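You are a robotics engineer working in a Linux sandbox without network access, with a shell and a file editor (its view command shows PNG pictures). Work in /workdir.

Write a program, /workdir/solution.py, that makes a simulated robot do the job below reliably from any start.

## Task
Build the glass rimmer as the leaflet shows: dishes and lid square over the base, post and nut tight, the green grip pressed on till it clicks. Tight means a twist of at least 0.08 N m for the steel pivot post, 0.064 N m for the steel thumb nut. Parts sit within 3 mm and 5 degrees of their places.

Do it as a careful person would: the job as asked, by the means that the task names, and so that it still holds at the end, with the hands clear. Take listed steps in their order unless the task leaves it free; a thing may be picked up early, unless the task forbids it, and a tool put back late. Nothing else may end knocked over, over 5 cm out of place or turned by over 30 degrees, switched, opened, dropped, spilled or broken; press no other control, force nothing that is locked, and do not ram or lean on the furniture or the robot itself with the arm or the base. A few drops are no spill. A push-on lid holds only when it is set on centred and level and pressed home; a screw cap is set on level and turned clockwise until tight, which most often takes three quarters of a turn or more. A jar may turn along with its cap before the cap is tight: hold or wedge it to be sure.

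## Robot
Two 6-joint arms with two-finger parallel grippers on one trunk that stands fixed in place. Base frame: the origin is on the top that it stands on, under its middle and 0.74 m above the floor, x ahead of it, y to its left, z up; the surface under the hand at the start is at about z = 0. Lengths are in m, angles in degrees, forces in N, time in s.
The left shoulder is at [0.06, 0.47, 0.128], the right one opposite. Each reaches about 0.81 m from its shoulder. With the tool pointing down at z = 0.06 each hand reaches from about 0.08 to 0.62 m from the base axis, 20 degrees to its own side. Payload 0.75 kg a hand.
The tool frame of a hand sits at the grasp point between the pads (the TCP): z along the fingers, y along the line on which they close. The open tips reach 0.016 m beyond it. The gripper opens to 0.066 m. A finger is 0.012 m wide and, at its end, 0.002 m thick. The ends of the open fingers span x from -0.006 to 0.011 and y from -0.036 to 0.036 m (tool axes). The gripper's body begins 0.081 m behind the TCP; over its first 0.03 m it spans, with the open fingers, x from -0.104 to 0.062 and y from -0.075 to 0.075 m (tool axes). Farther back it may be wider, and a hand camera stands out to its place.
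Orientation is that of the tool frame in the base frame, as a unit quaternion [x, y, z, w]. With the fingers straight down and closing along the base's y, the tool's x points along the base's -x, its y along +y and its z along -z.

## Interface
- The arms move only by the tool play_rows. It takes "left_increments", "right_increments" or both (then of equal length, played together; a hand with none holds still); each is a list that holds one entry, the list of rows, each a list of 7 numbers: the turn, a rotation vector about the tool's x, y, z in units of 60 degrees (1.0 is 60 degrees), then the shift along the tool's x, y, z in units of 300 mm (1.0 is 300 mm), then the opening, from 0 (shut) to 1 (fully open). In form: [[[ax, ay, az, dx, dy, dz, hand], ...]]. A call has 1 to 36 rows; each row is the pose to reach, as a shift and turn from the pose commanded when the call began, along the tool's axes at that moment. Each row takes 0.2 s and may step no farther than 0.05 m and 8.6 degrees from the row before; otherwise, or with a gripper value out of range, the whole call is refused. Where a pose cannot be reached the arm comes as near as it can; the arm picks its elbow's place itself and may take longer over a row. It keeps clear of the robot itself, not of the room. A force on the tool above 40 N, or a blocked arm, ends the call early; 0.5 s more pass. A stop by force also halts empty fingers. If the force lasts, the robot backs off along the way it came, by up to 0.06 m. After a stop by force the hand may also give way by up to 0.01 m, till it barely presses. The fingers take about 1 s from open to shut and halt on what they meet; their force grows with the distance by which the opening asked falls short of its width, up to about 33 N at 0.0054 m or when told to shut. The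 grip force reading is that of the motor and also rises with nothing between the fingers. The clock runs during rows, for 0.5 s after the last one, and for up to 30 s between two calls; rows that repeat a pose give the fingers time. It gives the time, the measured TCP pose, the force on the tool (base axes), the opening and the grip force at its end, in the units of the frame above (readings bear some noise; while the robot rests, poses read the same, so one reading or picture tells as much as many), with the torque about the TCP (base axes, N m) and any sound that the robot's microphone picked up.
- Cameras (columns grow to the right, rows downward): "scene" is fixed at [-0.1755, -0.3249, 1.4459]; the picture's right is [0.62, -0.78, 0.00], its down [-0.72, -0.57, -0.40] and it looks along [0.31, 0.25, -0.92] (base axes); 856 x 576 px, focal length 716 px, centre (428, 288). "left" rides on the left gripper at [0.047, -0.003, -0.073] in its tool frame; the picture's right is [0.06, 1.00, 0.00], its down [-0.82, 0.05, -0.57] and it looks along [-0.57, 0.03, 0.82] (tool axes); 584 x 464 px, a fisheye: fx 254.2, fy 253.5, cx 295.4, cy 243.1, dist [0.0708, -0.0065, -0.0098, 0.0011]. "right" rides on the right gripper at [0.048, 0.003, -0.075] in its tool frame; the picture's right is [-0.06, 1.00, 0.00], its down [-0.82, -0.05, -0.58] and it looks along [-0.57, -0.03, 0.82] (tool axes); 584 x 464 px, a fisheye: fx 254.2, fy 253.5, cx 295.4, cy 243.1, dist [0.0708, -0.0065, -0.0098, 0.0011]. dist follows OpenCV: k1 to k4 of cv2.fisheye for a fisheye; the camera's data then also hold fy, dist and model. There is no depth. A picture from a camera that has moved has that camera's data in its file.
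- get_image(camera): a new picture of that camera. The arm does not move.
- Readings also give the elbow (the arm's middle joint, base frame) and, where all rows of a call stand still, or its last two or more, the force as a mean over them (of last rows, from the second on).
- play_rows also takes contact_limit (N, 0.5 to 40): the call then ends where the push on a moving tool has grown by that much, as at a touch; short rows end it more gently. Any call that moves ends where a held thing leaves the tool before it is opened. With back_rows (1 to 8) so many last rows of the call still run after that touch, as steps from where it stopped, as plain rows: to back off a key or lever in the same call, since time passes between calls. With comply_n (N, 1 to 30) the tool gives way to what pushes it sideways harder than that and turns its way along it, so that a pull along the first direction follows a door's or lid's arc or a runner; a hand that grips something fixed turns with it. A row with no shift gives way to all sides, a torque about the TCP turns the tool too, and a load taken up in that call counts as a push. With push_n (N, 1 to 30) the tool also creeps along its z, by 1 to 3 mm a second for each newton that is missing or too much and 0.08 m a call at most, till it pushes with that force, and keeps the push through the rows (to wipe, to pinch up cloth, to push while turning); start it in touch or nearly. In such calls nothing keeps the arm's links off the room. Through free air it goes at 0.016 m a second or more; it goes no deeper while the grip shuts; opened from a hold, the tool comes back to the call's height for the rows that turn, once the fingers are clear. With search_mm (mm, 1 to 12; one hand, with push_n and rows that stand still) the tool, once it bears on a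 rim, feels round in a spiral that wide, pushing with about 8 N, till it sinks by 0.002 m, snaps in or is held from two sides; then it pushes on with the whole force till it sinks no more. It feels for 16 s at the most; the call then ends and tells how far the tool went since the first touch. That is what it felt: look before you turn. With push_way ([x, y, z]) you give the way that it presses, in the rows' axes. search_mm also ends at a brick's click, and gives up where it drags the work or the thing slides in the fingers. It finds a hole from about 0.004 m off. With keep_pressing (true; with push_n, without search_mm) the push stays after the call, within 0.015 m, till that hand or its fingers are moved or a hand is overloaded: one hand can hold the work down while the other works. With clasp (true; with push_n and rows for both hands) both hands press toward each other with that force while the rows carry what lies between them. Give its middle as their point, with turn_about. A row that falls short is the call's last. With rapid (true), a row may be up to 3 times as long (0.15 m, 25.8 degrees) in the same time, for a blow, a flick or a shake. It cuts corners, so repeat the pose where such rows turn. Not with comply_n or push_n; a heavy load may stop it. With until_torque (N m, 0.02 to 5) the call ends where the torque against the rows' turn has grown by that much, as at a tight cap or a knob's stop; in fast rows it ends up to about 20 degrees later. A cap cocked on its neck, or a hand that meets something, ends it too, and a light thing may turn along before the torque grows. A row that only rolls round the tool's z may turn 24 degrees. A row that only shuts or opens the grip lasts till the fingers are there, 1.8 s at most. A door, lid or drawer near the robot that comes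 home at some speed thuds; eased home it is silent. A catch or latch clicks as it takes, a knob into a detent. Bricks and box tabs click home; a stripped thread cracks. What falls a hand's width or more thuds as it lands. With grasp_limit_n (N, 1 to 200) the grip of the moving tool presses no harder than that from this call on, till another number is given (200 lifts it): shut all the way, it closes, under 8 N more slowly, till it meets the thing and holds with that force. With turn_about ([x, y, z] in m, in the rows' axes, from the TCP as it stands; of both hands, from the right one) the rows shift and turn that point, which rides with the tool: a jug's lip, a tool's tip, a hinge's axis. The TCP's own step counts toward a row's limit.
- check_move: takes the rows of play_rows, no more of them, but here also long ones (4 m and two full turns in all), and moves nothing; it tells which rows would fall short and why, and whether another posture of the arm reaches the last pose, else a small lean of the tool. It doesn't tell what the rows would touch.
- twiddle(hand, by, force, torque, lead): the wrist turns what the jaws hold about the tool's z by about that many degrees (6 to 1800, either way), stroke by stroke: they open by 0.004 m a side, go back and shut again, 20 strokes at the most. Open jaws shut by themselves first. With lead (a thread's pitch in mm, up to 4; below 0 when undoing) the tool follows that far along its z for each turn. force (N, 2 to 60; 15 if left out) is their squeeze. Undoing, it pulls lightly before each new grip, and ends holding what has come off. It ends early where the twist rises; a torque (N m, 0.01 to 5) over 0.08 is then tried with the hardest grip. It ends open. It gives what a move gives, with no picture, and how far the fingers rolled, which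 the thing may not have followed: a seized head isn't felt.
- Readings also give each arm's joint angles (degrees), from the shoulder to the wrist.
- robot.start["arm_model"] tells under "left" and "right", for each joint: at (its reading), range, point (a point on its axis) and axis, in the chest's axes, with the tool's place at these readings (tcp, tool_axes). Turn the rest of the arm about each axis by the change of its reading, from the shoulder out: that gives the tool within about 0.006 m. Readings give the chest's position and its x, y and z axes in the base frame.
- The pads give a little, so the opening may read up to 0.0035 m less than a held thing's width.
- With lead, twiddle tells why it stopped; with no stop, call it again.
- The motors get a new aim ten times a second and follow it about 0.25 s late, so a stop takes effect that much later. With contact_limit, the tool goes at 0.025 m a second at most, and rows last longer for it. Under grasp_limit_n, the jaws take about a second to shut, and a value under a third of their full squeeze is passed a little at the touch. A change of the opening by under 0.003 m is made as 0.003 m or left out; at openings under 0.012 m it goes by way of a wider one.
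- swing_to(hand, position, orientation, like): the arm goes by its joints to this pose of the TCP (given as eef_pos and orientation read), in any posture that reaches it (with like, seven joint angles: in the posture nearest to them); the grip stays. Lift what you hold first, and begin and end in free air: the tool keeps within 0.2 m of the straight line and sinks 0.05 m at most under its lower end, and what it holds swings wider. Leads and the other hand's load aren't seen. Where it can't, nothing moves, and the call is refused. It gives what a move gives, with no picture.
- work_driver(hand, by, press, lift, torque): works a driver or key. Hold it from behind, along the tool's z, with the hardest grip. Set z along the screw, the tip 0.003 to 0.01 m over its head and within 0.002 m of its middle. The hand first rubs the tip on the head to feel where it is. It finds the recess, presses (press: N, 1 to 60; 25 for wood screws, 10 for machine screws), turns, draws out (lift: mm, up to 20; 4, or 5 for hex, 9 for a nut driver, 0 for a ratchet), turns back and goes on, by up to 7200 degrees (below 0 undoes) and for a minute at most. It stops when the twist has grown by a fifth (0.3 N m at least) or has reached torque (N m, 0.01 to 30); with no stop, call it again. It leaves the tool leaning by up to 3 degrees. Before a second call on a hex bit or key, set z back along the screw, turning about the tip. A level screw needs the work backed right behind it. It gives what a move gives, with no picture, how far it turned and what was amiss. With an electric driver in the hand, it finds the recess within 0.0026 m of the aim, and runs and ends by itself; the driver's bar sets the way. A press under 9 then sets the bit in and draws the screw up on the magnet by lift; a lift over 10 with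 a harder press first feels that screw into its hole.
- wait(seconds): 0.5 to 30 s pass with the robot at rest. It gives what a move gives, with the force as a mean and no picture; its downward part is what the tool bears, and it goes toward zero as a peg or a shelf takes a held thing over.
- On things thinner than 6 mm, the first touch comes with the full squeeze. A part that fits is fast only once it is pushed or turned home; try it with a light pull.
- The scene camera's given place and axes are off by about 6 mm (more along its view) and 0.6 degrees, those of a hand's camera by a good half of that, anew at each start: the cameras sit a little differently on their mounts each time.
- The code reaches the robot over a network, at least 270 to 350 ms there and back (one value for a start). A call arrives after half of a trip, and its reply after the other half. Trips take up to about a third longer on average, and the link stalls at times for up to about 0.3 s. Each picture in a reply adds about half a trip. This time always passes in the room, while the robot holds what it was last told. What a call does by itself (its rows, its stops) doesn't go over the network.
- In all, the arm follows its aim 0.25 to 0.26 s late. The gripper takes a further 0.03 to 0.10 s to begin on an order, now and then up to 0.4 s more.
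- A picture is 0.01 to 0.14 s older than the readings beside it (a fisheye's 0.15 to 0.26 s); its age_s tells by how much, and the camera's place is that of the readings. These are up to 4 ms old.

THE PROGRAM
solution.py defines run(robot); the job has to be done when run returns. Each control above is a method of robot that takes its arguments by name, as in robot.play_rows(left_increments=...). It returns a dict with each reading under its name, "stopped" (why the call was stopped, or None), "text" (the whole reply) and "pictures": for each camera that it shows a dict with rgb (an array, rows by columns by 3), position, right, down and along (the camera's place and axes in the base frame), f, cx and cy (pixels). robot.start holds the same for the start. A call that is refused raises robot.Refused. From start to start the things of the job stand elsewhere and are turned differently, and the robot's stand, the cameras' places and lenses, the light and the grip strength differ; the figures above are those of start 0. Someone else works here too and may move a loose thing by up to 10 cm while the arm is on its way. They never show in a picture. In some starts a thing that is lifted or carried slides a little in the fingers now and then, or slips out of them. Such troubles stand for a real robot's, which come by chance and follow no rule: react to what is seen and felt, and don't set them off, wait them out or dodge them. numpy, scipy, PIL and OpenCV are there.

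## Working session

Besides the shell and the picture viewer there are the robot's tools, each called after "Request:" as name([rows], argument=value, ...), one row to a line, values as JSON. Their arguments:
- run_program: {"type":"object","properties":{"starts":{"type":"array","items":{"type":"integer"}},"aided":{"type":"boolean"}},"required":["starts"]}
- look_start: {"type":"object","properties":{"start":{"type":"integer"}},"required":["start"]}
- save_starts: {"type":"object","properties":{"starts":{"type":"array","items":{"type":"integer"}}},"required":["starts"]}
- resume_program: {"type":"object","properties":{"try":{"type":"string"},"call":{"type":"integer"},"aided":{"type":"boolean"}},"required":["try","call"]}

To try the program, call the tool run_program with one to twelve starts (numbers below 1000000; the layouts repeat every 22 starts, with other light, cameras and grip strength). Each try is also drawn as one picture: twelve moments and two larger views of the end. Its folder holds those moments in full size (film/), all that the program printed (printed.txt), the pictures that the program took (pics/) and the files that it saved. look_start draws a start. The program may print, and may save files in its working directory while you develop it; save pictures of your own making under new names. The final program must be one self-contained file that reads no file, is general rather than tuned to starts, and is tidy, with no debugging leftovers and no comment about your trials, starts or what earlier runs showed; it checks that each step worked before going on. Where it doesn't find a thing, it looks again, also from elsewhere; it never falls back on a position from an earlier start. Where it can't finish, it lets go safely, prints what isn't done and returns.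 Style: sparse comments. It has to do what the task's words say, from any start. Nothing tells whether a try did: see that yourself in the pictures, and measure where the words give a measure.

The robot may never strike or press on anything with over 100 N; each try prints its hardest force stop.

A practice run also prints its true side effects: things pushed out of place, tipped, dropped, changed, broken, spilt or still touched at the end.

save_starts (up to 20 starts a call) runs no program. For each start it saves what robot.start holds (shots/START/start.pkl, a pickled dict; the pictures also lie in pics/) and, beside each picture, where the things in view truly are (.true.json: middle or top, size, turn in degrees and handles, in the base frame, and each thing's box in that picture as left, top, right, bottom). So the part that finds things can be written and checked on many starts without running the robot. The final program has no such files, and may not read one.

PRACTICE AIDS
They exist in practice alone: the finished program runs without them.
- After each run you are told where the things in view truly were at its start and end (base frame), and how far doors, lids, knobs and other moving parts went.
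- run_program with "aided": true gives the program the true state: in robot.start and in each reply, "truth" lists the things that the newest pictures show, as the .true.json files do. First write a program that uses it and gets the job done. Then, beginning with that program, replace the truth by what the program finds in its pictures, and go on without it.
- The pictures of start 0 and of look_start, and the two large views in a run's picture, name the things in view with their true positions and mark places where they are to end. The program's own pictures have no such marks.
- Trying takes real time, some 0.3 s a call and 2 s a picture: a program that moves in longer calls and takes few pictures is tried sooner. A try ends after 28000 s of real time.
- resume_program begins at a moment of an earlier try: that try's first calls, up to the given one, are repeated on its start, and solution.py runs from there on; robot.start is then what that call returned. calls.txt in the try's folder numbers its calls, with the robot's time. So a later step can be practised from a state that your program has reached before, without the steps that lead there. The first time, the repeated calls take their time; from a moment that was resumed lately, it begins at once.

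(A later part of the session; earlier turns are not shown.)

```bash
cd /workdir && cat src/g_plan.py
```

```text
# ---------------------------------------------------------------- keeping clear

FINGER = np.array([(0.003, 0.002, 0.012, 0.004), (0.002, 0.005, 0.001, 0.007), (0, 0.01, -0.018, 0.013),
                   (-0.003, 0.016, -0.05, 0.021)])
BODY = np.array([(0.048, 0, -0.085, 0.022), (0, 0.058, -0.097, 0.02), (0, -0.058, -0.097, 0.02), (0, 0.025, -0.1, 0.025),
                 (0, -0.025, -0.1, 0.025), (-0.05, 0, -0.11, 0.028), (-0.097, 0, -0.115, 0.032), (0, 0, -0.15, 0.045),
                 (0, 0, -0.2, 0.045)])
ARM_FOOT = np.array([(0, 0, z, 0.068) for z in (0.03, 0.08, 0.13)]
                    + [(*(heading(a) * 0.095), 0.01) for a in np.arange(24) * 15 * DEG])


def placed(T, balls):
    return np.c_[apply(T, balls[:, :3]), balls[:, 3]]


def hand_balls(width):
    finger = FINGER + (0, width / 2, 0, 0)
    return np.vstack([BODY, finger, finger * (1, -1, 1, 1)])


def apart(a, b):
    return float((cdist(a[:, :3], b[:, :3]) - a[:, 3:] - b[:, 3]).min())


def room(balls):
    """Distance to the side wall, the back wall, the leaflet's stand and the robot's own pole."""
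    x, y, z, r = balls.T
    leaflet = np.maximum(0.88 * (0.51 + 0.55 * z - x), 0.15 - y)
    return float((np.min([AREA[1][1] - y, 0.67 - x, leaflet, np.hypot(x, y) - 0.045], axis=0) - r).min())


class Planner:
    """Chooses poses and ways that keep the hands and their loads clear of everything."""

    def __init__(self, arms, parts):
        self.arms, self.parts = arms, parts

    def obstacles(self, arm, ignore=(), margin=0.0):
        balls = [placed(upright(a.chain.points[0] * (1, 1, 0)), ARM_FOOT) for a in self.arms]
        balls += [placed(p.pose, p.balls) + (0, 0, 0, margin) for p in self.parts if not p.lost and p not in ignore]
        return np.vstack(balls)

    def clearance(self, arm, q, obstacles, width, load=None):
        T = arm.tool(q)
        hand = placed(T, hand_balls(width))
        floor = (hand[:len(BODY), 2] - BODY[:, 3]).min() - 0.012
        reach = heading(q[0] * arm.chain.axes[0][2]) * np.sin(q[1]) + EZ * np.cos(q[1])
        balls = np.vstack([hand, np.r_[arm.chain.points[1] + 0.3 * reach, 0.05]] + ([] if load is None else [placed(T, load)]))
        return min(floor, room(balls), apart(balls, obstacles))

    def strain(self, arm, T, obstacles, width, load=None):
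        """How awkward a pose is. Infinite if it is out of reach or touches something."""
        q = arm.solve(T)
        free = -1 if q is None else self.clearance(arm, q, obstacles, width, load)
        if free < 0 or q[2] < 22 * DEG or abs(q[5]) > 163 * DEG:
            return np.inf
        beyond = lambda value, limit, scale: max(0, (value - limit * DEG) / (scale * DEG)) ** 2
        joints = beyond(abs(q[5]), 130, 30) + beyond(q[2], 125, 20) + beyond(-q[2], -45, 20) + beyond(-q[4], -35, 15)
        lean = np.pi - tilt_of(T)
        return 3 * max(0, 1 - free / 0.02) ** 2 + (lean / (30 * DEG)) ** 2 + joints + 3 * norm(T[:3, 3] - arm.chain.points[0])

    def near(self, point):
        return [a for a in self.arms if norm((point - a.chain.points[0])[:2]) < 0.66]

    def hub(self, arm):
        return down((0.32, 0.3 * arm.sign, 0.21))

    def route(self, arm, goal):
        """Poses that lead up, across and down to the goal, no higher than need be."""
        held = arm.held
        load = placed(held.hold, held.balls) if held else None
        balls = np.vstack([hand_balls(arm.width)] + ([load] if held else []))
        obstacles = self.obstacles(arm, [held], 0.015)

        def raised(T, level):
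            for U in (T, down(T[:3, 3], hand_yaw(T))):
                U = shifted(U, EZ * max(0, level - (placed(U, balls) @ (0, 0, 1, -1)).min()))
                if arm.solve(U) is not None:
                    return U
            return T

        def least(poses):
            legs = [arm.line(b, 0.4, begin=arm.solve(a)) for a, b in zip(poses, poses[1:])]
            return min(self.clearance(arm, q, obstacles, arm.width, load) for leg in legs for q in leg)

        best, hub = (-np.inf, [goal]), self.hub(arm)[:3, 3]
        cramped = bool(min(norm((T[:3, 3] - arm.chain.points[0])[:2]) for T in (arm.tool(), goal)) < 0.22
                       and abs(wrap(hand_yaw(goal) - hand_yaw(arm.tool()))) > 40 * DEG)
        for level in (0.055, 0.095, 0.14)[2 * self.parts[1].lost:]:
            a, b = raised(arm.tool(), level), raised(goal, level)
            detour = [a] + [raised(down(hub, hand_yaw(T)), level) for T in (a, b)] + [b]
            for way in [detour] * cramped + [[a, b]] + [detour] * (level > 0.1):
                if all(arm.solve(T) is not None for T in way):
                    best = max(best, (least(way), way + [goal]), key=lambda option: option[0])
                    if best[0] > -0.002:
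                        return best[1]
        return best[1]

    def viewpoint(self, part, yaw=None, arms=None):
        """An arm and a pose from which its camera sees the part from close by."""
        point, options = apply(part.pose, part.middle), []
        height = max(point[2] + (0.06 if part.small else 0.085), (placed(part.pose, part.balls) @ (0, 0, 1, 1)).max() + 0.04)
        for arm in arms or self.near(point):
            obstacles = self.obstacles(arm, margin=0.01)
            wanted = hand_yaw(arm.tool()) if yaw is None else yaw
            for turn, lean, up in product(np.arange(-5, 7) * 30 * DEG, (0, -20 * DEG, 20 * DEG), (0, 0.05)):
                T = down(point, wanted + turn, lean) @ frame(None, (0.01, 0, point[2] - height - up))
                cost = self.strain(arm, T, obstacles, FULL) + (0.3 if yaw is None else 2) * turn ** 2 + 20 * up
                options.append((cost, arm, T))
        return cheapest(options, f"no view of the {part.name}", Arm.may_go)

    def side_view(self, base):
        """An arm and a pose from which its camera sees the whole stack, with the post behind it."""
        options = []
        for arm, turn, lean in product(self.arms, np.arange(-3, 4) * 10 * DEG, (10 * DEG, 18 * DEG)):
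            yaw = yaw_of(base.pose) + turn
            T = down(base.pose[:3, 3] - heading(yaw) * 0.115 + EZ * 0.06, yaw, lean)
            options.append((self.strain(arm, T, self.obstacles(arm), FULL) + 4 * turn ** 2, arm, T))
        return cheapest(options, "no view of the rimmer's side")

    def ways(self, part, pose, arms, direct=False):
        options, ignore = [], [part] + [p for p in self.parts if p.fitted and part.fitted]
        holders = [p for p in self.parts if part.small and p.eyed and not p.lost and norm((p.pose - pose)[:2, 3]) < RIM]
        for arm in arms:
            obstacles = np.vstack([self.obstacles(arm, ignore + holders)] + [placed(p.pose, p.beads) for p in holders])
            for way in [w for w in grasps(part, pose) if w.direct or not direct]:
                cost = way.cost + self.strain(arm, way.tool(pose), obstacles, way.opening)
                if cost < np.inf:
                    options.append((cost + self.strain(arm, way.tool(pose, 0.05), obstacles, way.opening), arm, way))
        return options

    def grasp(self, part):
        """An arm and a way for it to take the part, if at all possible one in which it can be fitted."""
        allowed = lambda arm, way: arm.may_go(way.tool(part.pose)) and arm.may_go(way.tool(part.pose, 0.05))
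        options, complaint = self.ways(part, part.pose, self.near(part.pose[:3, 3])), f"no way to take the {part.name}"
        choice = cheapest(options, complaint, allowed)
        if choice[1].direct or not part.eyed:
            return choice
        then = lambda arm, way: min([cost for cost, _ in self.rests(arm, part, inv(way.local))] + [200])
        return cheapest([(cost + then(arm, way), arm, way) for cost, arm, way in options[::1 + len(options) // 15] if not way.direct],
                        complaint, allowed)

    def rests(self, arm, part, hold):
        """Tool poses that set the part on a free place: on its feet if the hand can do that, else on its side."""
        obstacles, load, options = self.obstacles(arm, [part], 0.012), placed(hold, part.balls), []
        turns = [0] + [90, -90] * part.small + [10, -10, 20, -20] * (part.small and part.kind != "post")
        leans = [0] if abs(hold[1, 2]) > 0.7 else np.arctan2(-hold[0, 2], -hold[2, 2]) + np.array(turns) * DEG
        for yaw, lean in product(np.arange(12) * 30 * DEG, leans):
            T = down((0, 0, 0), yaw, lean)
            pose = T @ hold
            for x, y in product((0.44, 0.4, 0.48, 0.3, 0.2), (0.04, 0, 0.07, -0.05)) if T[2, 2] < -0.2 else ():
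                U = shifted(T, (x - pose[0, 3], y * arm.sign - pose[1, 3], 0.0005 - lowest(part, pose)))
                if apart(placed(U, load), obstacles) > 0:
                    on_board = np.abs(placed(U, load)[:, 1]).max() > 0.125
                    cost = 30 * min(1, tilt_of(pose) ** 2) + 50 * on_board + 2 * (x < 0.4)
                    cost += self.strain(arm, U, obstacles, 0.045, load)
                    if cost < np.inf and arm.solve(shifted(U, EZ * 0.08)) is not None:
                        options.append((cost, U))
        afterwards = lambda U: min([o[0] for o in self.ways(part, U @ hold, [arm], part.eyed)] + [60])
        options.sort(key=lambda option: option[0])
        if not part.eyed:
            options = [(cost, U) for cost, U in options[:60] if cost < options[0][0] + 6]
        return [(cost + (afterwards(U) if part.eyed or cost > 30 else 0), U) for cost, U in options]

    def drag(self, base, goal):
        """An arm and a way to take the base by its wall and slide it to the goal."""
        options = []
        for arm, way in product(self.arms, grasps(base, base.pose)):
            obstacles, ends = self.obstacles(arm, [base]), (base.pose @ way.local, goal @ way.local)
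            cost = sum(self.strain(arm, T, obstacles, way.opening) for T in ends)
            if cost < np.inf:
                hold, begin = inv(way.local), arm.solve(ends[0])
                path = arm.line(ends[1], 1, hold[:3, 3], begin)
                free = min(self.clearance(arm, q, obstacles, 0.01, placed(hold, base.balls)) for q in path[::2])
                options.append((cost + abs(path[-1][5] - begin[5]) + 500 * max(0, 0.01 - free), arm, way))
        return cheapest(options, "no way to slide the base")

    def prop(self, arm, base):
        """A tool pose with the shut fingers on the base's floor, leaning away from the post."""
        obstacles, options = self.obstacles(arm, [base]), []
        for turn, lean in product(np.arange(5) * 15, (35, 30)):
            T = down(apply(base.pose, (-0.007, 0, 0.007)), yaw_of(base.pose) + np.pi + turn * DEG * arm.sign, -lean * DEG)
            T = T @ frame(None, -TIP)
            options.append((self.strain(arm, T, obstacles, 0) + abs(turn - 45) / 15 + (35 - lean) / 2, T))
        return cheapest(options, "no way to hold the base")[0]


def cheapest(options, complaint, allowed=lambda *choice: True):
    for cost, *choice in sorted(options, key=lambda option: option[0])[:60]:
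        if cost < np.inf and allowed(*choice):
            return choice
    raise Trouble(complaint)


class Grasp:
    """The fingers close over a point of the part, which lies so deep between them and is that thick."""

    def __init__(self, part, point, yaw, bite, thickness, lean=0.0, direct=True, roll=0.0):
        self.part = part
        self.local = down(point, yaw, lean) @ frame(rot(EX * roll)) @ frame(None, (-0.002, 0, bite - TIP[2]))
        self.point, self.thickness, self.opening = point, thickness, thickness + 0.018
        self.direct, self.cost = direct, (lean / (20 * DEG)) ** 2 if direct else 30 + 10 * abs(lean) + 20 * abs(roll)

    def tool(self, pose, back=0.0):
        """The tool's pose for that pose of the part. The fingertips stay above what it lies on, or leans on."""
        T = pose @ self.local
        leaning = self.part.small and 15 * DEG < tilt_of(pose) < 70 * DEG
        short = lowest(self.part, pose) + (0.0105 if leaning else 0.001) - apply(T, BLADE[:2])[:, 2].min()
        return T @ frame(None, (0, 0, -back - max(0, short) / max(0.5, -T[2, 2])))


def grasps(part, pose):
    up = pose[2, :3]
    round_about = np.arctan2(up[1], up[0]) * part.small + np.arange(24) * 15 * DEG
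    walls = lambda r, z, bite, thickness, direct: [
        Grasp(part, heading(a) * r + EZ * z, a + side, bite, thickness, 0, direct)
        for a in round_about[2:-1] for side in (np.pi / 2, -np.pi / 2)]
    if part.kind == "sponge":
        return walls(0.039, 0.014, 0.0045, 0.026, True)
    if part.eyed:
        ring = [Grasp(part, PIVOT + EZ * 0.005, np.pi, 0.0035, 2 * EYE)] * (part.kind != "base")
        if part.kind == "lid":
            return ring + [Grasp(part, EZ * 0.012, a, 0.006, 0.0216, 0, False) for a in round_about]
        return ring + walls(0.0586, part.height - 0.005, 0.008, 0.004, False)
    z, bite, thickness = WAISTS[part.kind]
    ways = [Grasp(part, EZ * z, a, bite + 0.003 * abs(np.sin(lean)), thickness, lean, abs(lean) < 21 * DEG)
            for a in round_about for lean in np.arange(-18, 18) * 10 * DEG]
    if part.kind != "post":
        ways += [Grasp(part, part.middle, a, 0.004, part.height, 0, False, roll) for a in round_about for roll in (90 * DEG, -90 * DEG)]
    upward = lambda way: up @ way.local[:3, :3]
    return [w for w in ways if abs(upward(w)[1]) < 0.15 and upward(w)[2] < -np.cos((25 if up[2] > 0.98 else 52) * DEG)]


WAISTS = {"spacer": (0.006, 0.003, 0.026), "nut": (0.0105, 0.004, 0.03), "grip": (0.013, 0.006, 0.028),
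          "post": (0.078, 0.009, 0.014)}
```

```bash
cd /workdir && cat src/h_hands.py
```

```text
# ---------------------------------------------------------------- looking, taking and setting down

# Hand places (y mirrored for the right arm) and headings from which the cameras cover the table.
STATIONS = [((0.27, 0.06, 0.18), 0), ((0.17, 0.19, 0.17), 15), ((0.36, 0.28, 0.18), -100), ((0.38, 0.3, 0.18), 20),
            ((0.35, 0.35, 0.18), 140), ((0.26, 0.2, 0.18), 160), ((0.42, 0.08, 0.18), -20), ((0.24, 0.08, 0.18), -120)]
NUDGE = doubts(0.008, 0, 0, 9 * DEG)


def joined(parts):
    whole = Shape()
    for part in parts:
        whole.join(part.shape, inv(parts[0].pose) @ part.pose)
    return whole.with_lug() if parts[0].eyed else whole


def swivel(part, angle):
    """The doubt of a dish or the lid that may have swung round the post by so much."""
    turn = lever(-part.pose[:3, :3] @ PIVOT)[:, 5:] * angle * part.eyed
    return turn @ turn.T


class Hands:
    """What both arms can do with a loose part."""

    def __init__(self, robot):
        self.robot = robot
        self.arms = [Arm(robot, side) for side in ("left", "right")]
        self.parts = rimmer_parts()
        self.base, self.post, self.lid, self.grip = (self.parts[i] for i in (0, 1, 9, 11))
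        self.map, self.plan = Map(self.arms, self.parts), Planner(self.arms, self.parts)
        self.propping, self.rounds = None, 0

    def go(self, arm, goal):
        for T in self.plan.route(arm, goal):
            d = gap(arm.tool(), T)
            if norm(d[:3]) > 0.004 or norm(d[3:]) > 2 * DEG:
                arm.move(T, 0.2 if norm(d[:2]) > 0.05 else 0.1)

    def park(self, arm):
        if norm(gap(arm.tool(), self.plan.hub(arm))[:3]) > 0.03:
            self.go(arm, self.plan.hub(arm))

    def travel(self, arm, goal):
        for other in self.arms:
            if other not in (arm, self.propping):
                self.park(other)
        self.go(arm, goal)

    def blockers(self, part, ignore=()):
        close = lambda p: part.lost or norm((p.pose - part.pose)[:2, 3]) < 0.16
        return [(p.shape, p.pose) for p in self.parts if p is not part and p not in ignore and not p.lost and close(p)]

    def track(self, shot, part, alone=False):
        """Corrects the map by the part's outline, the base's with all that is on it. False if it isn't near its place."""
        members = [part] + [p for p in self.parts if p.fitted and part is self.base and not alone]
        blockers, doubt = self.blockers(part, members), self.map.doubt(shot.arm, part)
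        fit = search(shot, joined(members), part.pose, doubt, blockers)
        if fit.seen < 0.05 and shot.arm.held:
            return True
        if fit.score < GOOD and any([self.has_swung(shot, p) for p in members[:0:-1] if p.eyed]):
            fit = search(shot, joined(members), part.pose, doubt, blockers)
        if fit.score < GOOD or fit.worth < fit.score - 0.03:
            wider = search(shot, joined(members), part.pose, doubt + NUDGE, blockers)
            if wider.score > max(FAIR + 0.02, fit.score + 0.05) and wider.seen > 0.25:
                self.map.loosen(part, NUDGE)
                fit = wider
        if fit.score < (FAINT if fit.worth > fit.score - 0.012 else FAIR):
            return False
        if len(members) == 1:
            self.map.absorb(shot, part, fit)
        else:
            self.track_each(shot, members, inv(shot.pose) @ fit.pose @ inv(part.pose))
        return True

    def has_swung(self, shot, part):
        """Whether a dish or the lid has swung round the post. If so, notes how far."""
        blockers, doubt = self.blockers(part), self.map.doubt(shot.arm, part)
        swung = lambda angle: turned(part.pose, EZ * angle, apply(part.pose, PIVOT))
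        old = search(shot, part.shape, part.pose, doubt, blockers, 1)
        if old.score > FAIR or old.seen < 0.25:
            return False
        guess = likeliest(shot, part.shape, [swung(a) for a in np.arange(-60, 61) * 1.5 * DEG], blockers)
        new = search(shot, part.shape, guess, doubt, blockers, 1)
        if new.score < max(GOOD, old.score + 0.12) or new.seen < 0.25 or not has_colour(shot, part, new.pose):
            return False
        self.map.put(part, guess, doubts(0.0003, 0.0005, 0.2 * DEG, 0.2 * DEG) + swivel(part, 2 * DEG), fitted=True)
        return True

    def track_each(self, shot, members, to_camera):
        for part, seen in [(p, to_camera @ p.pose) for p in members]:
            fit = search(shot, part.shape, shot.pose @ seen, self.map.own_doubt(part), self.blockers(part), 1)
            part.seen = fit.score > FAIR or has_colour(shot, part, fit.pose)
            if fit.score > FAIR and part.kind != "spacer":
                self.map.absorb(shot, part, fit)

    def refit(self, shot):
        """Finds how the held part lies in the fingers, in which it may have slid."""
        part, tool = shot.arm.held, shot.arm.tool()
        axes = lever(part.pose[:3, 3] - apply(tool, TIP)) @ np.kron(np.eye(2), tool[:3, :3])
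        shows = np.repeat([1, 0.1 if part.shape.fillet else 1], 3)
        firm, slid = (search(shot, part.shape, part.pose, axes @ np.diag(np.square(shows * d)) @ axes.T, self.blockers(part))
                      for d in ((0.001, 0.0004, 0.001, 0.01, 0.02, 0.02), (0.004, 0.001, 0.004, 0.04, 0.15, 0.1)))
        fit = slid if slid.score > firm.score + 0.04 else firm
        if fit.score > FAIR:
            part.pose, part.hold = fit.pose, inv(tool) @ fit.pose
        elif fit.score < 0.25 or not has_colour(shot, part, part.pose):
            self.lose(shot.arm)

    def look(self, arm, part=None, refit=True):
        """Takes a picture, and follows what is held and that part in it."""
        shot = self.map.shoot(arm)
        if arm.held and arm.width < 0.0005:
            self.lose(arm)
        if arm.held and refit and not arm.held.soft:
            self.refit(shot)
        if part and not self.track(shot, part):
            part.lost = part is self.base
            raise Trouble(f"the {part.name} isn't where it was")
        return shot

    def note(self, shot, part, fit):
        """Enters a newly recognised part in the map."""
        at, flat = fit.pose[:3, 3], tilt_of(fit.pose) < 11 * DEG
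        if part is self.base:
            self.map.put(part, upright(at * (1, 1, 0), yaw_of(fit.pose)), doubts(0.03, 0.0002, 0.002, 0.3))
        elif part.small and flat:
            self.map.put(part, upright(at), doubts(0.03, 0.004, 0.5 * DEG, 0.5 * DEG))
        elif part.small and part is not self.post and abs(fit.pose[2, 2]) < 0.2:
            axis = unit(fit.pose[:3, 2] * (1, 1, 0))
            pose = turned(fit.pose, swing(fit.pose[:3, 2], axis), apply(fit.pose, part.middle))
            self.map.put(part, pose, doubts(0.03, 0.004, 0.5 * DEG, 6 * DEG))
        else:
            self.map.put(part, fit.pose, doubts(0.03, 0.004, (6 if part.small else 3) * DEG, 6 * DEG))
        self.map.absorb(shot, part, fit)
        for other in self.parts:
            if other.small and not (other.lost or other.fitted or part.small):
                other.lost = apart(placed(other.pose, other.balls), placed(part.pose, part.balls)) < -0.015

    def scan(self, shot):
        """Searches a picture for all parts whose places aren't known: on the table, and fallen on the rimmer."""
        begun = any(p.fitted for p in self.parts)
        if self.base.lost and begun:
            self.scan_rimmer(shot)
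        for small in (False, True):
            parts = [p for p in self.parts[begun:] if p.small == small]
            self.scan_level(shot, parts, 0.008, lambda uv: not self.taken(shot, uv, small))
            if self.base.done:
                top = [p for p in self.parts if p.eyed and (p.fitted or p is self.base)][-1]
                ground = top.seat + (0.003 if small else top.height)
                near = lambda point, reach: norm((point - top.pose[:3, 3])[:2]) < reach
                parts = [p for p in parts if p is not self.base and p.pose is not None and (self.rounds or near(p.pose[:3, 3], 0.16))]
                self.scan_level(shot, parts, ground, lambda uv: near(shot.on_level(uv, ground + 0.01), RIM if small else 0.11))

    def scan_level(self, shot, parts, ground, open_to):
        parts = [p for p in parts if p.lost]
        if not parts:
            return
        small = parts[0].small
        sizes = (ground + 0.012, (0.012, 0.0145), 0.001, 0.0015) if small else (ground + 0.018, (0.052, 0.056, 0.06), 0.002, 0.002)
        for uv in round_spots(shot, *sizes):
            wanted = {p.name: p for p in parts if p.lost}
            if wanted and open_to(uv):
                rivals = {self.base.name: self.base, self.lid.name: self.lid} if not small else {}
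                fits = [(fit.worth, fit, p) for p in {**rivals, **wanted}.values()
                        for fit in recognise(shot, p, uv, 0 if p is self.base else ground)[:1]]
                _, fit, part = max(fits, key=lambda f: f[0], default=(0, None, None))
                if part in wanted.values() and fit.sure and room(placed(fit.pose, part.balls)) > -0.02:
                    self.note(shot, part, fit)

    def scan_rimmer(self, shot):
        members = [self.base] + [p for p in self.parts if p.fitted]
        whole, top = joined(members), max(p.seat + p.height for p in members if p.eyed)
        guesses = [upright(shot.on_level(uv, top) - EZ * top, yaw_of(self.base.pose))
                   for uv in round_spots(shot, top, (RIM,), 0.002, 0.002)[:4]]
        fits = [search(shot, whole, T, doubts(0.004, 0.002, DEG, 1), self.blockers(self.base, members)) for T in guesses + [self.base.pose]]
        fits = [fit for fit in fits if fit.score > FAIR + 0.02 and fit.seen > 0.35 and lug_support(shot, whole, fit.pose) > 0.25]
        if fits:
            pose = max(fits, key=lambda f: f.worth).pose
            self.map.put(self.base, upright(pose[:3, 3] * (1, 1, 0), yaw_of(pose)), doubts(0.01, 0.0002, 0.002, 0.1))
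            self.base.lost = not self.track(shot, self.base)

    def taken(self, shot, uv, small):
        """Whether a known part explains that pixel. The lettering in a dish is searched only as a last resort."""
        known = [p for p in self.parts if not p.lost]
        balls = [placed(p.pose, p.beads if self.rounds else p.balls) for p in known if small]
        balls += [placed(p.pose, np.array([(0, 0, 0.01, 0.035)])) for p in known if not (p.small or self.rounds)]
        balls = np.vstack(balls + [np.zeros(4)])
        miss = np.linalg.norm(np.cross(balls[:, :3] - shot.pose[:3, 3], shot.rays(uv)), axis=1)
        return (miss < balls[:, 3] + 0.005 * small).any()

    def survey(self, arm, station):
        (x, y, z), yaw = station
        arm.open(FULL)
        views = [down((x, y * arm.sign, z - 0.02 * (self.rounds % 2)), (yaw + turn) * DEG * arm.sign)
                 for turn in ((0, 30, -30)[self.rounds % 3], 0, -20, 20)]
        self.travel(arm, next(T for T in views if arm.solve(T, margin=8 * DEG) is not None))
        shot = self.map.shoot(arm)
        for part in self.parts:
            if not (part.lost or part.small or part.fitted) and norm((part.pose - shot.pose)[:2, 3]) < 0.2:
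                self.track(shot, part)
        self.scan(shot)

    def find(self, part):
        """Looks from one station after another, beginning near where the part was last seen."""
        last = HOME if part.pose is None else part.pose
        distance = lambda arm, station: norm(np.multiply(station[0][:2], (1, arm.sign)) - last[:2, 3])
        for arm, station in sorted(product([a for a in self.arms if not a.held], STATIONS), key=lambda option: distance(*option)):
            if not part.lost:
                return
            self.survey(arm, station)
        if part.lost:
            self.rounds += 1
            raise Trouble(f"the {part.name} is nowhere to be seen")

    def look_afresh(self):
        """Forgets the loose parts, in case one has been mistaken, and looks over the whole table."""
        for part in self.parts:
            part.lost |= not (part.done or part.fitted)
        for arm, station in product(self.arms[::-1], STATIONS[:6]):
            self.survey(arm, station)

    def inspect(self, part):
        """Makes sure from close by where and how the part lies, and searches for it if it is gone."""
        for _ in range(4):
            self.find(part)
            (arm, T), shots, fits = self.plan.viewpoint(part), [], []
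            for turn in (0, np.pi, np.pi / 2):
                shot, more = self.close_up(*self.plan.viewpoint(part, hand_yaw(T) + turn, [arm]) if turn else (arm, T), part)
                shots.append(shot)
                fits += more
                if more and more[0].sure and (not part.small or tilt_of(more[0].pose) < 11 * DEG):
                    return self.note(shot, part, more[0])
                if turn and (not fits or any(f.sure for f in fits)):
                    break
            again = lambda picture, fit: search(picture, part.shape, fit.pose, doubts(0.002, 0.002, 4 * DEG, 4 * DEG), self.blockers(part), 1)
            views = [[again(picture, fit) for picture in shots] for fit in fits if fit.sure]
            merit = lambda view: np.mean([fit.score for fit in view])
            if views and merit(max(views, key=merit)) > FAIR:
                return self.note(shot, part, max(views, key=merit)[-1])
            part.lost = True
            self.scan(shot)
        raise Trouble(f"the {part.name} can't be made out")

    def close_up(self, arm, T, part):
        arm.open(FULL)
        self.travel(arm, T)
        shot = self.map.shoot(arm)
        uv, ground = shot.project(apply(part.pose, part.middle)), lowest(part, part.pose)
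        radii, step = ((0.012, 0.0145), 0.001) if part.small else ((part.radius,), 0.002)
        level = apply(part.pose, part.middle)[2]
        off = lambda spot: norm(shot.on_level(spot, level) - shot.on_level(uv, level))
        for spot in [s for s in round_spots(shot, level, radii, step, 0.002) if off(s) < 0.02][:1] + [uv]:
            fits = recognise(shot, part, spot, ground, self.blockers(part), True)
            if fits and fits[0].sure:
                break
        return shot, fits

    def align(self, arm, aim, mark, within=0.001, point=(0, 0, 0)):
        """Takes the tool to a pose that depends on what the camera sees, till it is there."""
        for _ in range(4):
            if norm(gap(arm.tool(), aim())[:3]) > 0.005:
                arm.move(aim(), 0.05)
            arm.settle(aim(), within, point=point)
            self.look(arm, mark)
            miss = apply(aim(), point) - apply(arm.tool(), point)
            if norm(miss[:2]) < 1.4 * within and abs(miss[2]) < 0.002:
                return

    def take(self, arm, part, way, mark=None):
        mark = mark or part
        arm.open(max(way.opening, 0.04))
        self.travel(arm, way.tool(part.pose, 0.05))
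        self.look(arm, mark)
        arm.open(way.opening)
        arm.move(way.tool(part.pose, 0.02), 0.06)
        self.look(arm, mark)
        self.align(arm, lambda: way.tool(part.pose), mark)
        arm.shut(6 if part.soft else 200)
        if not way.thickness - (0.012 if part.soft else 0.005) < arm.width < way.thickness + 0.002:
            raise Trouble(f"the fingers missed the {part.name}")
        part.fitted = False
        arm.held, part.hold = part, inv(arm.tool()) @ part.pose
        part.hold[1, 3] -= apply(part.hold, way.point)[1]

    def pick(self, part):
        """Lifts the part. If it can't be taken the way it is to be fitted, it is first set down elsewhere."""
        for _ in range(4):
            arm, way = self.plan.grasp(part)
            self.take(arm, part, way)
            self.look(arm)
            arm.rise(0.03, 0.04)
            self.look(arm)
            if way.direct:
                return arm
            self.set_down(arm)
            self.inspect(part)
        raise Trouble(f"the {part.name} won't lie so that it can be taken")

    def set_down(self, arm):
        T, = cheapest(self.plan.rests(arm, arm.held, arm.held.hold), f"no place to set the {arm.held.name} down")
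        self.travel(arm, shifted(T, EZ * 0.025))
        self.look(arm)
        T = shifted(arm.tool(), -EZ * lowest(arm.held, arm.held.pose))
        arm.push(T, 0.03)
        arm.push(shifted(T, EZ * (T[2, 3] - arm.tool()[2, 3])))
        self.let_go(arm, 0.018)
        self.withdraw(arm)

    def let_go(self, arm, slack):
        part, arm.held = arm.held, None
        self.map.put(part, arm.tool() @ part.hold, doubts(0.002, 0.002, 0.02, 0.04))
        arm.open(arm.width + slack)

    def withdraw(self, arm, by=0.04):
        arm.move(arm.tool() @ frame(None, (0, 0, -by)), 0.06)

    def forget(self, arm):
        part, arm.held = arm.held, None
        part.pose, part.lost = arm.tool() @ part.hold, True
        return part

    def lose(self, arm):
        raise Trouble(f"the {self.forget(arm).name} is no longer in the fingers")
```

```bash
cd /workdir && cat src/i_job.py src/z_run.py
```

```text
# ---------------------------------------------------------------- the job

HOME = upright((0.282, 0, 0), np.pi)
STUD_TOP, SHOULDER, POST_TOP, PEG_TOP = 0.018, 0.1, 0.1145, 0.118
SHOVE = doubts(0.0012, 0, 0, 0.6 * DEG)


class Job(Hands):

    def prepare(self):
        """Finds the parts, and each arm's errors from several views of the base."""
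        for arm in self.arms:
            if not self.map.fit_mount(arm, self.robot.start["pictures"][arm.side]):
                self.park(arm)
                self.map.fit_mount(arm, arm.picture())
        for arm in self.arms[::-1]:
            self.survey(arm, STATIONS[0])
            for yaw, z in ((50, 0.08), (-45, 0.15), (-125, 0.07)):
                self.find(self.base)
                yaw *= DEG * arm.sign
                T = down(self.base.pose[:3, 3] + EZ * z - heading(yaw) * 0.04, yaw)
                out = (T[:3, 3] - arm.chain.points[0]) * (1, 1, 0)
                self.travel(arm, shifted(T, -unit(out) * max(0, norm(out) - 0.56)))
                self.base.lost = not self.track(self.map.shoot(arm), self.base)
            for station in STATIONS[1:6]:
                self.survey(arm, station)

    def at_home(self, shift, turn):
        miss = gap(self.base.pose, HOME)
        return norm(miss[:2]) < shift and abs(miss[5]) < turn

    def centre_base(self):
        """Slides the base to where both arms reach the post well, with its lug towards the robot."""
        for _ in range(4):
            self.inspect(self.base)
            if self.at_home(0.015, 12 * DEG):
                return
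            arm, way = self.plan.drag(self.base, HOME)
            self.take(arm, self.base, way)
            arm.move(shifted(HOME @ inv(self.base.hold), EZ * 0.001), 0.06, self.base.hold[:3, 3])
            self.let_go(arm, 0.02)
            arm.rise(0.04)
        raise Trouble("the base won't slide to the middle")

    def place(self, part, z):
        """The part's pose on the rimmer, with its underside at that height."""
        base, yaw = self.base.pose, yaw_of(self.base.pose)
        if part.kind in ("sponge", "grip"):
            at = (self.lid.pose if part.kind == "grip" else base)[:3, 3]
        else:
            at = apply(self.post.pose, EZ * z) if self.post.fitted else apply(base, PIVOT)
        return upright(np.r_[at[:2], z] - heading(yaw) * ARM_LENGTH * part.eyed, yaw)

    def offset(self, part, z):
        """How far the part's hole is from its place at that height."""
        return apply(part.pose, PIVOT * part.eyed) - apply(self.place(part, z), PIVOT * part.eyed)

    def skew(self, part):
        return wrap(yaw_of(part.pose) - yaw_of(self.base.pose))

    def holding(self, arm, z, turn=0.0):
        """The tool pose that has the held part there, with the camera on the lug's side or so far round."""
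        place = self.place(arm.held, z)
        T = place @ inv(arm.held.hold)
        return T if arm.held.eyed else turned(T, EZ * (yaw_of(place) + np.pi + turn - hand_yaw(T)), place[:3, 3])

    def height(self, arm):
        return apply(arm.tool() @ arm.held.hold, PIVOT * arm.held.eyed)[2]

    def view_rimmer(self, arm, z, check=True):
        arm.open(FULL)
        self.travel(arm, down(np.r_[apply(self.base.pose, PIVOT)[:2], z], yaw_of(self.base.pose) + np.pi))
        self.map.loosen(self.base, SHOVE)
        return self.look(arm, self.base if check else None)

    def bring(self, arm, z, turn=0.0):
        """Carries the held part over its place and looks for the rimmer there."""
        self.map.loosen(self.base, SHOVE)
        self.travel(arm, self.holding(arm, z, turn))
        self.look(arm, self.base)

    def hover(self, arm, z, within, aside=np.zeros(3)):
        point = apply(arm.held.hold, PIVOT * arm.held.eyed)
        self.align(arm, lambda: shifted(self.holding(arm, z), -aside), self.base, within, point)

    def mate(self, arm, top, within=0.0007, clear=0.0027, passed=0.003):
        """Lowers the held part's hole over what ends at that height. If it catches, lifts it and aims anew."""
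        drift, limit = np.zeros(3), top - passed
        for attempt in range(9):
            aside = drift + heading(attempt * 2.4) * 0.0006 * np.sqrt(max(0, attempt - 1))
            self.hover(arm, top + clear, within, aside)
            before = arm.tool() @ arm.held.hold
            arm.push(shifted(self.holding(arm, top - 0.009), -aside))
            drift = np.clip(0.7 * gap(before, arm.tool() @ arm.held.hold)[:3] * (1, 1, 0), -0.0015, 0.0015)
            self.map.loosen(self.base, SHOVE)
            if self.height(arm) < limit:
                return
            limit = max(limit, min(top, self.height(arm) - 0.005))
            arm.rise(max(0.003, top + clear - self.height(arm)), 0.03)
        raise Trouble(f"the {arm.held.name} won't go on")

    def fix(self, part, z, slack=0.0005):
        """Checks that the part lies on the rimmer at about that height, and lets it ride with the base."""
        miss, place = self.offset(part, z), self.place(part, z)
        if norm(miss[:2]) > 0.008 or abs(miss[2]) > 0.005:
            raise Trouble(f"the {part.name} doesn't sit in its place")
        pose = turned(place, EZ * self.skew(part) * part.eyed, apply(place, PIVOT))
        self.map.put(part, pose, doubts(0.0003, slack, 0.2 * DEG, 0.2 * DEG) + swivel(part, 1.5 * DEG), fitted=True)

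    def check(self, arm, part):
        self.map.loosen(self.base, SHOVE)
        self.look(arm, self.base)
        if not part.seen:
            raise Trouble(f"the {part.name} isn't to be seen in its place")

    def on_rimmer(self, part):
        """Looks whether a part that was last known over its place has stayed there, and notes where."""
        if part.pose is None or norm(self.offset(part, 0)[:2]) > 0.03:
            return False
        part.lost, part.fitted = True, False
        shot = self.view_rimmer(self.arms[part.kind != "spacer"], 0.15 if part.small else 0.17, part.small)
        blockers = self.blockers(part)
        heights = {"post": (0.0075, 0.01, 0.013), "nut": (0.101, 0.1045, 0.108), "grip": (0.108, 0.113),
                   "spacer": (part.seat, SHOULDER)}.get(part.kind, (part.seat,))
        guesses = [(self.place(part, z), doubts(0.0015, 0.001, DEG, DEG)) for z in heights]
        if not part.small:
            spins = np.arange(-30, 30) * 6 * DEG if part.eyed else [0]
            poses = [turned(self.place(part, z), EZ * a, apply(self.base.pose, PIVOT))
                     for z in np.arange(part.seat, SHOULDER if part.eyed else 0.02, 0.008) for a in spins]
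            guesses.append((likeliest(shot, part.shape, poses, blockers), doubts(0.005, 0.006, 5 * DEG, 4 * DEG)))
        fits = [search(shot, part.shape, T, doubt, blockers) for T, doubt in guesses]
        for fit in sorted(fits, key=lambda f: -f.worth):
            part.pose = fit.pose
            threaded = part.soft or norm(self.offset(part, 0)[:2]) < 0.005
            if fit.score > GOOD and threaded and has_colour(shot, part, fit.pose):
                self.map.put(part, fit.pose, doubts(0.001, 0.001, DEG, DEG), fitted=True)
                return True
        self.scan(shot)
        return False

    def screw(self, arm, part, tips, thickness, squeeze):
        """Turns the part stroke by stroke with the fingertips at that height, till the fingers slip on it."""
        def around():
            T = down(self.place(part, tips)[:3, 3], hand_yaw(arm.tool()))
            return T @ frame(None, (-0.0005, 0, -TIP[2]))

        arm.open(thickness + 0.013)
        arm.move(shifted(around(), EZ * 0.008), 0.04)
        idle = np.mean([arm.roll(6 * DEG) for _ in range(13)][1:])
        for stroke in range(13):
            arm.roll(-150 * DEG - arm.rolled())
            self.map.loosen(self.base, SHOVE)
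            self.map.loosen(part, doubts(0, 0.001, 0, 0))
            self.align(arm, around, self.base)
            arm.shut(min(200, squeeze + 3 * max(0, stroke - 8)))
            if abs(arm.width - thickness + 0.001) > 0.003:
                raise Trouble(f"the fingers missed the {part.name}")
            tight = False
            while arm.rolled() < 100 * DEG and not tight:
                tight = arm.roll(min(45 * DEG, 112 * DEG - arm.rolled())) > idle + 0.06 and np.mean([arm.roll(6 * DEG) for _ in range(9)]) > idle + 0.09
            arm.open(thickness + 0.013)
            if tight:
                self.check(arm, part)
                if part.pose[2, 3] < part.seat + 0.003:
                    return self.fix(part, part.seat)
            arm.rise(0.008, 0.04)
        raise Trouble(f"the {part.name} doesn't get tight")

    def prop_base(self, arm):
        self.propping = arm
        self.go(arm, shifted(self.plan.prop(arm, self.base), EZ * 0.06))
        self.look(arm, self.base)
        arm.open(0)
        T = self.plan.prop(arm, self.base)
        arm.move(shifted(T, EZ * 0.012), 0.06)
        arm.push(shifted(T, -EZ * 0.008))
        self.map.loosen(self.base, 3 * SHOVE)

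    def free_base(self):
        arm, self.propping = self.propping, None
        if arm:
            arm.rise(0.05)

    def fit_post(self, post, there):
        arm = self.plan.grasp(post)[0]
        self.view_rimmer(arm, 0.14 if there else 0.105)
        if not there:
            arm = self.pick(post)
        self.go(arm, shifted(self.plan.hub(arm), EZ * 0.02))
        self.prop_base(self.arms[arm is self.arms[0]])
        if there:
            self.view_rimmer(arm, 0.14)
        else:
            self.bring(arm, 0.05)
            self.mate(arm, STUD_TOP, 0.001, 0.007, -0.001)
            self.let_go(arm, 0.012)
        self.fix(post, min(post.pose[2, 3], STUD_TOP - 0.005), 0.002)
        self.check(arm, post)
        self.screw(arm, post, 0.078, 0.014, 200)
        arm.rise(0.06)
        self.park(arm)
        self.free_base()

    def fit_sponge(self, sponge, there):
        arm, sponge.fitted = self.arms[1], False
        if not there:
            arm = self.pick(sponge)
            obstacles = self.plan.obstacles(arm, [sponge, self.base], 0.01)
            turn, = cheapest([(self.plan.strain(arm, self.holding(arm, sponge.seat, a), obstacles, 0.035), a)
                              for a in np.arange(24) * 15 * DEG], "no way to lay the sponge in")
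            self.bring(arm, 0.05, turn)
            self.align(arm, lambda: self.holding(arm, 0.031, turn), self.base)
            arm.move(self.holding(arm, sponge.seat + 0.003, turn), 0.03)
            self.let_go(arm, 0.029 - arm.width)
            arm.rise(0.04)
        self.centre_sponge(arm, sponge)

    def centre_sponge(self, arm, sponge):
        """Spreads the fingers in the sponge's hole till it lies in the middle of the base."""
        for _ in range(5):
            arm.open(FULL)
            self.travel(*self.plan.viewpoint(sponge, arms=[arm]))
            self.map.loosen(sponge, doubts(0.003, 0.002, DEG, 0))
            self.map.loosen(self.base, SHOVE)
            self.track(self.look(arm, sponge), self.base)
            miss = self.offset(sponge, sponge.seat)
            if norm(miss[:2]) < 0.0018 and miss[2] < 0.005:
                return self.fix(sponge, sponge.seat + 0.002, 0.001)
            obstacles = self.plan.obstacles(arm, [sponge, self.base], 0.003)
            inside = lambda yaw: down(self.base.pose[:3, 3] + EZ * 0.016, yaw) @ frame(None, -TIP)
            across = np.arctan2(miss[1], miss[0]) + np.pi / 2
            yaw, = cheapest([(self.plan.strain(arm, inside(across + a + b), obstacles, 0.04) + 9 * b * b, across + a + b)
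                             for a in (0, np.pi) for b in (0, 0.3, -0.3, 0.6, -0.6)], "no way to centre the sponge")
            arm.open(0.02)
            self.travel(arm, shifted(inside(yaw), EZ * 0.03))
            self.align(arm, lambda: inside(yaw), self.base)
            arm.open(0.041)
            arm.open(0.025)
            arm.rise(0.04)
        raise Trouble("the sponge won't lie in the middle")

    def take_again(self, part):
        arm, way = self.plan.grasp(part)
        self.take(arm, part, way, self.base)
        return arm

    def fit_ring(self, part, there):
        """Threads a dish, a spacer or the lid on the post."""
        if there:
            arm = self.take_again(part)
            arm.move(self.holding(arm, self.height(arm) + 0.002), 0.03, apply(part.hold, PIVOT * part.eyed))
        else:
            arm = self.pick(part)
            self.bring(arm, 0.135)
        if self.height(arm) > POST_TOP - 0.003:
            self.mate(arm, POST_TOP, 0.0015, 0.0035)
        if self.height(arm) > SHOULDER - 0.003:
            self.mate(arm, SHOULDER, passed=0.002)
        if self.height(arm) > part.seat + 0.008:
            arm.push(self.holding(arm, part.seat + 0.005), 0.04)
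        self.look(arm, self.base, refit=False)
        arm.push(self.holding(arm, part.seat - 0.001))
        self.let_go(arm, 0.014)
        self.fix(part, part.seat)
        self.square(arm, part)
        arm.rise(0.135 - arm.tool()[2, 3])

    def square(self, arm, part):
        """Swings a dish by its ring till it is over the base."""
        for _ in range(5):
            self.check(arm, part)
            if not part.eyed or abs(self.skew(part)) < 0.7 * DEG:
                return
            arm.shut()
            before, pivot = arm.tool(), apply(part.pose, PIVOT)
            arm.settle(turned(before, -EZ * self.skew(part), pivot), 0.002, 0.003, 0.4 * DEG)
            part.pose = turned(part.pose, EZ * gap(before, arm.tool())[5], pivot)
            self.fix(part, part.seat)
            arm.open(0.043)

    def fit_nut(self, nut, there):
        arm = self.arms[0]
        if there:
            self.view_rimmer(arm, 0.15)
        else:
            arm = self.pick(nut)
            self.bring(arm, 0.14)
            self.mate(arm, POST_TOP, passed=0.004)
            self.let_go(arm, 0.012)
        self.fix(nut, min(nut.pose[2, 3], POST_TOP - 0.0065), 0.002)
        self.check(arm, nut)
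        self.screw(arm, nut, nut.seat + 0.008, 0.03, 12)
        arm.rise(0.04)

    def fit_grip(self, grip, there):
        """Sets the grip on its peg and presses it home with the shut fingertips."""
        arm = self.arms[1]
        if not there:
            if any(abs(self.skew(p)) > 5 * DEG for p in self.parts if p.eyed):
                self.square_up()
            arm = self.pick(grip)
            self.map.loosen(self.lid, swivel(self.lid, DEG))
            self.bring(arm, 0.14)
            arm.clicked = False
            self.mate(arm, PEG_TOP)
            self.let_go(arm, 0.016)
            arm.rise(0.035)
        self.fix(grip, grip.pose[2, 3], 0.002)
        above = lambda z: down(self.place(grip, grip.seat + grip.height + z)[:3, 3], yaw_of(self.base.pose) + np.pi) @ frame(None, -TIP)
        self.travel(arm, above(0.03))
        self.check(arm, grip)
        if not arm.clicked:
            arm.open(0)
            arm.move(above(0.014), 0.05)
            arm.settle(above(0.014), 0.0015, 0.003)
            arm.push(above(-0.002))
            arm.press()
            arm.rise(0.04)
        if not arm.clicked:
            raise Trouble("the grip doesn't click")
        self.fix(grip, grip.seat, 0.001)

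    def measure_skews(self):
        """Looks along the lug at the stack's two sides, to see how far each layer has swung."""
        arm, T = self.plan.side_view(self.base)
        arm.open(FULL)
        self.travel(arm, T)
        self.map.loosen(self.base, SHOVE)
        shot = self.look(arm)
        if not (self.track(shot, self.base, alone=True) or self.track(shot, self.base)):
            self.base.lost = True
            raise Trouble("the rimmer isn't where it was")
        layers, angles = [p for p in self.parts if p.eyed], np.arange(-75, 76) * 0.2 * DEG
        ray, support = unit((self.base.pose - shot.pose)[:3, 3] * (1, 1, 0)), []
        for part in layers:
            sides = part.shape if part is self.lid else Shape().tube(0, 0, RIM, 0.002, part.height - 0.002, 14)
            T = turned(self.place(part, part.seat), EZ * self.skew(part), apply(self.base.pose, PIVOT))
            moves = np.array([gap(T, turned(T, EZ * a, apply(T, PIVOT))) for a in angles])
            support.append([sweep(shot, sides, shifted(T, ray * d), moves, 1) for d in np.arange(-6, 7) * 0.001])
        support = np.array(support)
        best = angles[support[:, support.max(2).sum(0).argmax()].argmax(1)]
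        for part, angle in zip(layers[1:], best[1:] - best[0]):
            part.pose = turned(part.pose, EZ * angle, apply(part.pose, PIVOT))
            self.fix(part, part.seat)
        if self.grip.fitted:
            self.grip.pose = self.place(self.grip, self.grip.seat)
        return layers[1:]

    def nudge(self, part, short):
        """Pushes a layer back with the straight edge of the shut fingers. Returns how far short of square it stopped."""
        inward = yaw_of(self.base.pose) + np.sign(self.skew(part)) * np.pi / 2
        clear = 0.012 + ARM_LENGTH * max(abs(self.skew(p)) for p in self.parts if p.eyed)

        def beside(distance):
            at = self.base.pose[:3, 3] - heading(inward) * (RIM + distance) + EZ * (part.seat + min(0.008, part.height - 0.009))
            return down(at, inward, 20 * DEG) @ frame(None, -np.array(BLADE[0]))

        arm, = cheapest([(self.plan.strain(a, beside(clear + 0.01), self.plan.obstacles(a), 0), a) for a in self.arms],
                        f"no way to nudge the {part.name}")
        left = lambda: heading(inward) @ (apply(beside(0), BLADE[0]) - apply(arm.tool(), BLADE[0]))
        arm.open(FULL)
        self.travel(arm, beside(clear + 0.02))
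        self.look(arm, self.base)
        arm.open(0)
        arm.move(beside(clear), 0.04)
        arm.move(beside(short + 0.0015), 0.01)
        for _ in range(6):
            if left() > short + 0.0005:
                arm.creep(heading(inward) * 0.7 * (left() - short))
        reached = left()
        arm.move(beside(clear + 0.02), 0.05)
        self.map.loosen(self.base, SHOVE)
        return reached

    def square_up(self):
        """Nudges the layers square from the bottom up. What a nudge leaves over tells how far the next must go."""
        short = {1: 0.003, -1: 0.003}
        self.find(self.base)
        layers = self.measure_skews()
        for _ in range(14):
            part = next((p for p in layers if abs(self.skew(p)) > 1.1 * DEG), None)
            if not part:
                return
            side = np.sign(self.skew(part))
            reached = self.nudge(part, short[side])
            self.measure_skews()
            short[side] = np.clip(reached - side * self.skew(part) * ARM_LENGTH, -0.004, 0.006)
        raise Trouble(f"the {part.name} won't lie square")

    def fit(self, part):
        if part is self.base:
            self.centre_base()
        else:
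            self.find(self.base)
            if not self.at_home(0.05, 30 * DEG) and not self.post.fitted:
                self.centre_base()
            there = self.on_rimmer(part)
            if not there:
                self.inspect(part)
            steps = {"post": self.fit_post, "sponge": self.fit_sponge, "nut": self.fit_nut, "grip": self.fit_grip}
            steps.get(part.kind, self.fit_ring)(part, there)
        part.done = True

    def disengage(self, arm):
        """Lets go of a part that is caught in its place, and lifts any other clear of the rimmer."""
        part = arm.held
        top = {"base": np.inf, "post": STUD_TOP, "sponge": 0.02, "nut": POST_TOP, "grip": PEG_TOP}.get(part.kind, 0)
        part.pose = arm.tool() @ part.hold
        if arm.width < 0.0005:
            self.forget(arm)
            arm.rise(0.02)
        elif part is self.base or norm(self.offset(part, 0)[:2]) < 0.015:
            if self.height(arm) < top - 0.002:
                self.let_go(arm, 0.014)
            else:
                arm.rise(max(0.01, 0.135 - self.height(arm)), 0.04)

    def recover(self):
        """Gets both hands empty and clear after a step has gone wrong."""
        for arm in sorted(self.arms, key=lambda a: a is self.propping):
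            if arm.held:
                arm.send([arm.command] * 4)
                self.disengage(arm)
            if arm is self.propping:
                self.free_base()
            if not arm.held:
                arm.open(max(arm.grip * FULL, min(FULL, arm.width + 0.014)))
            self.park(arm)
        for arm in self.arms:
            if arm.held:
                self.find(self.base)
                self.look(arm)
                self.set_down(arm)
                self.park(arm)

    def attempt(self, step, *arguments):
        for attempt in range(8):
            try:
                if attempt:
                    self.recover()
                if attempt in (3, 6):
                    self.look_afresh()
                return step(*arguments)
            except Exception as trouble:
                print(f"Trouble: {trouble}.")
        raise Trouble("a step failed again and again")

    def build(self):
        if self.base.pose is None:
            self.attempt(self.prepare)
        for part in self.parts:
            if not part.done:
                self.attempt(self.fit, part)
        self.attempt(self.square_up)


def run(robot):
    job = Job(robot)
    try:
        job.build()
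        print("The rimmer is built.")
    except Trouble:
        print("Not done:", ", ".join([p.name for p in job.parts if not p.done] + ["squaring the dishes and the lid"]))
    try:
        job.attempt(job.recover)
    except Trouble:
        print("The hands couldn't be drawn clear.")
```

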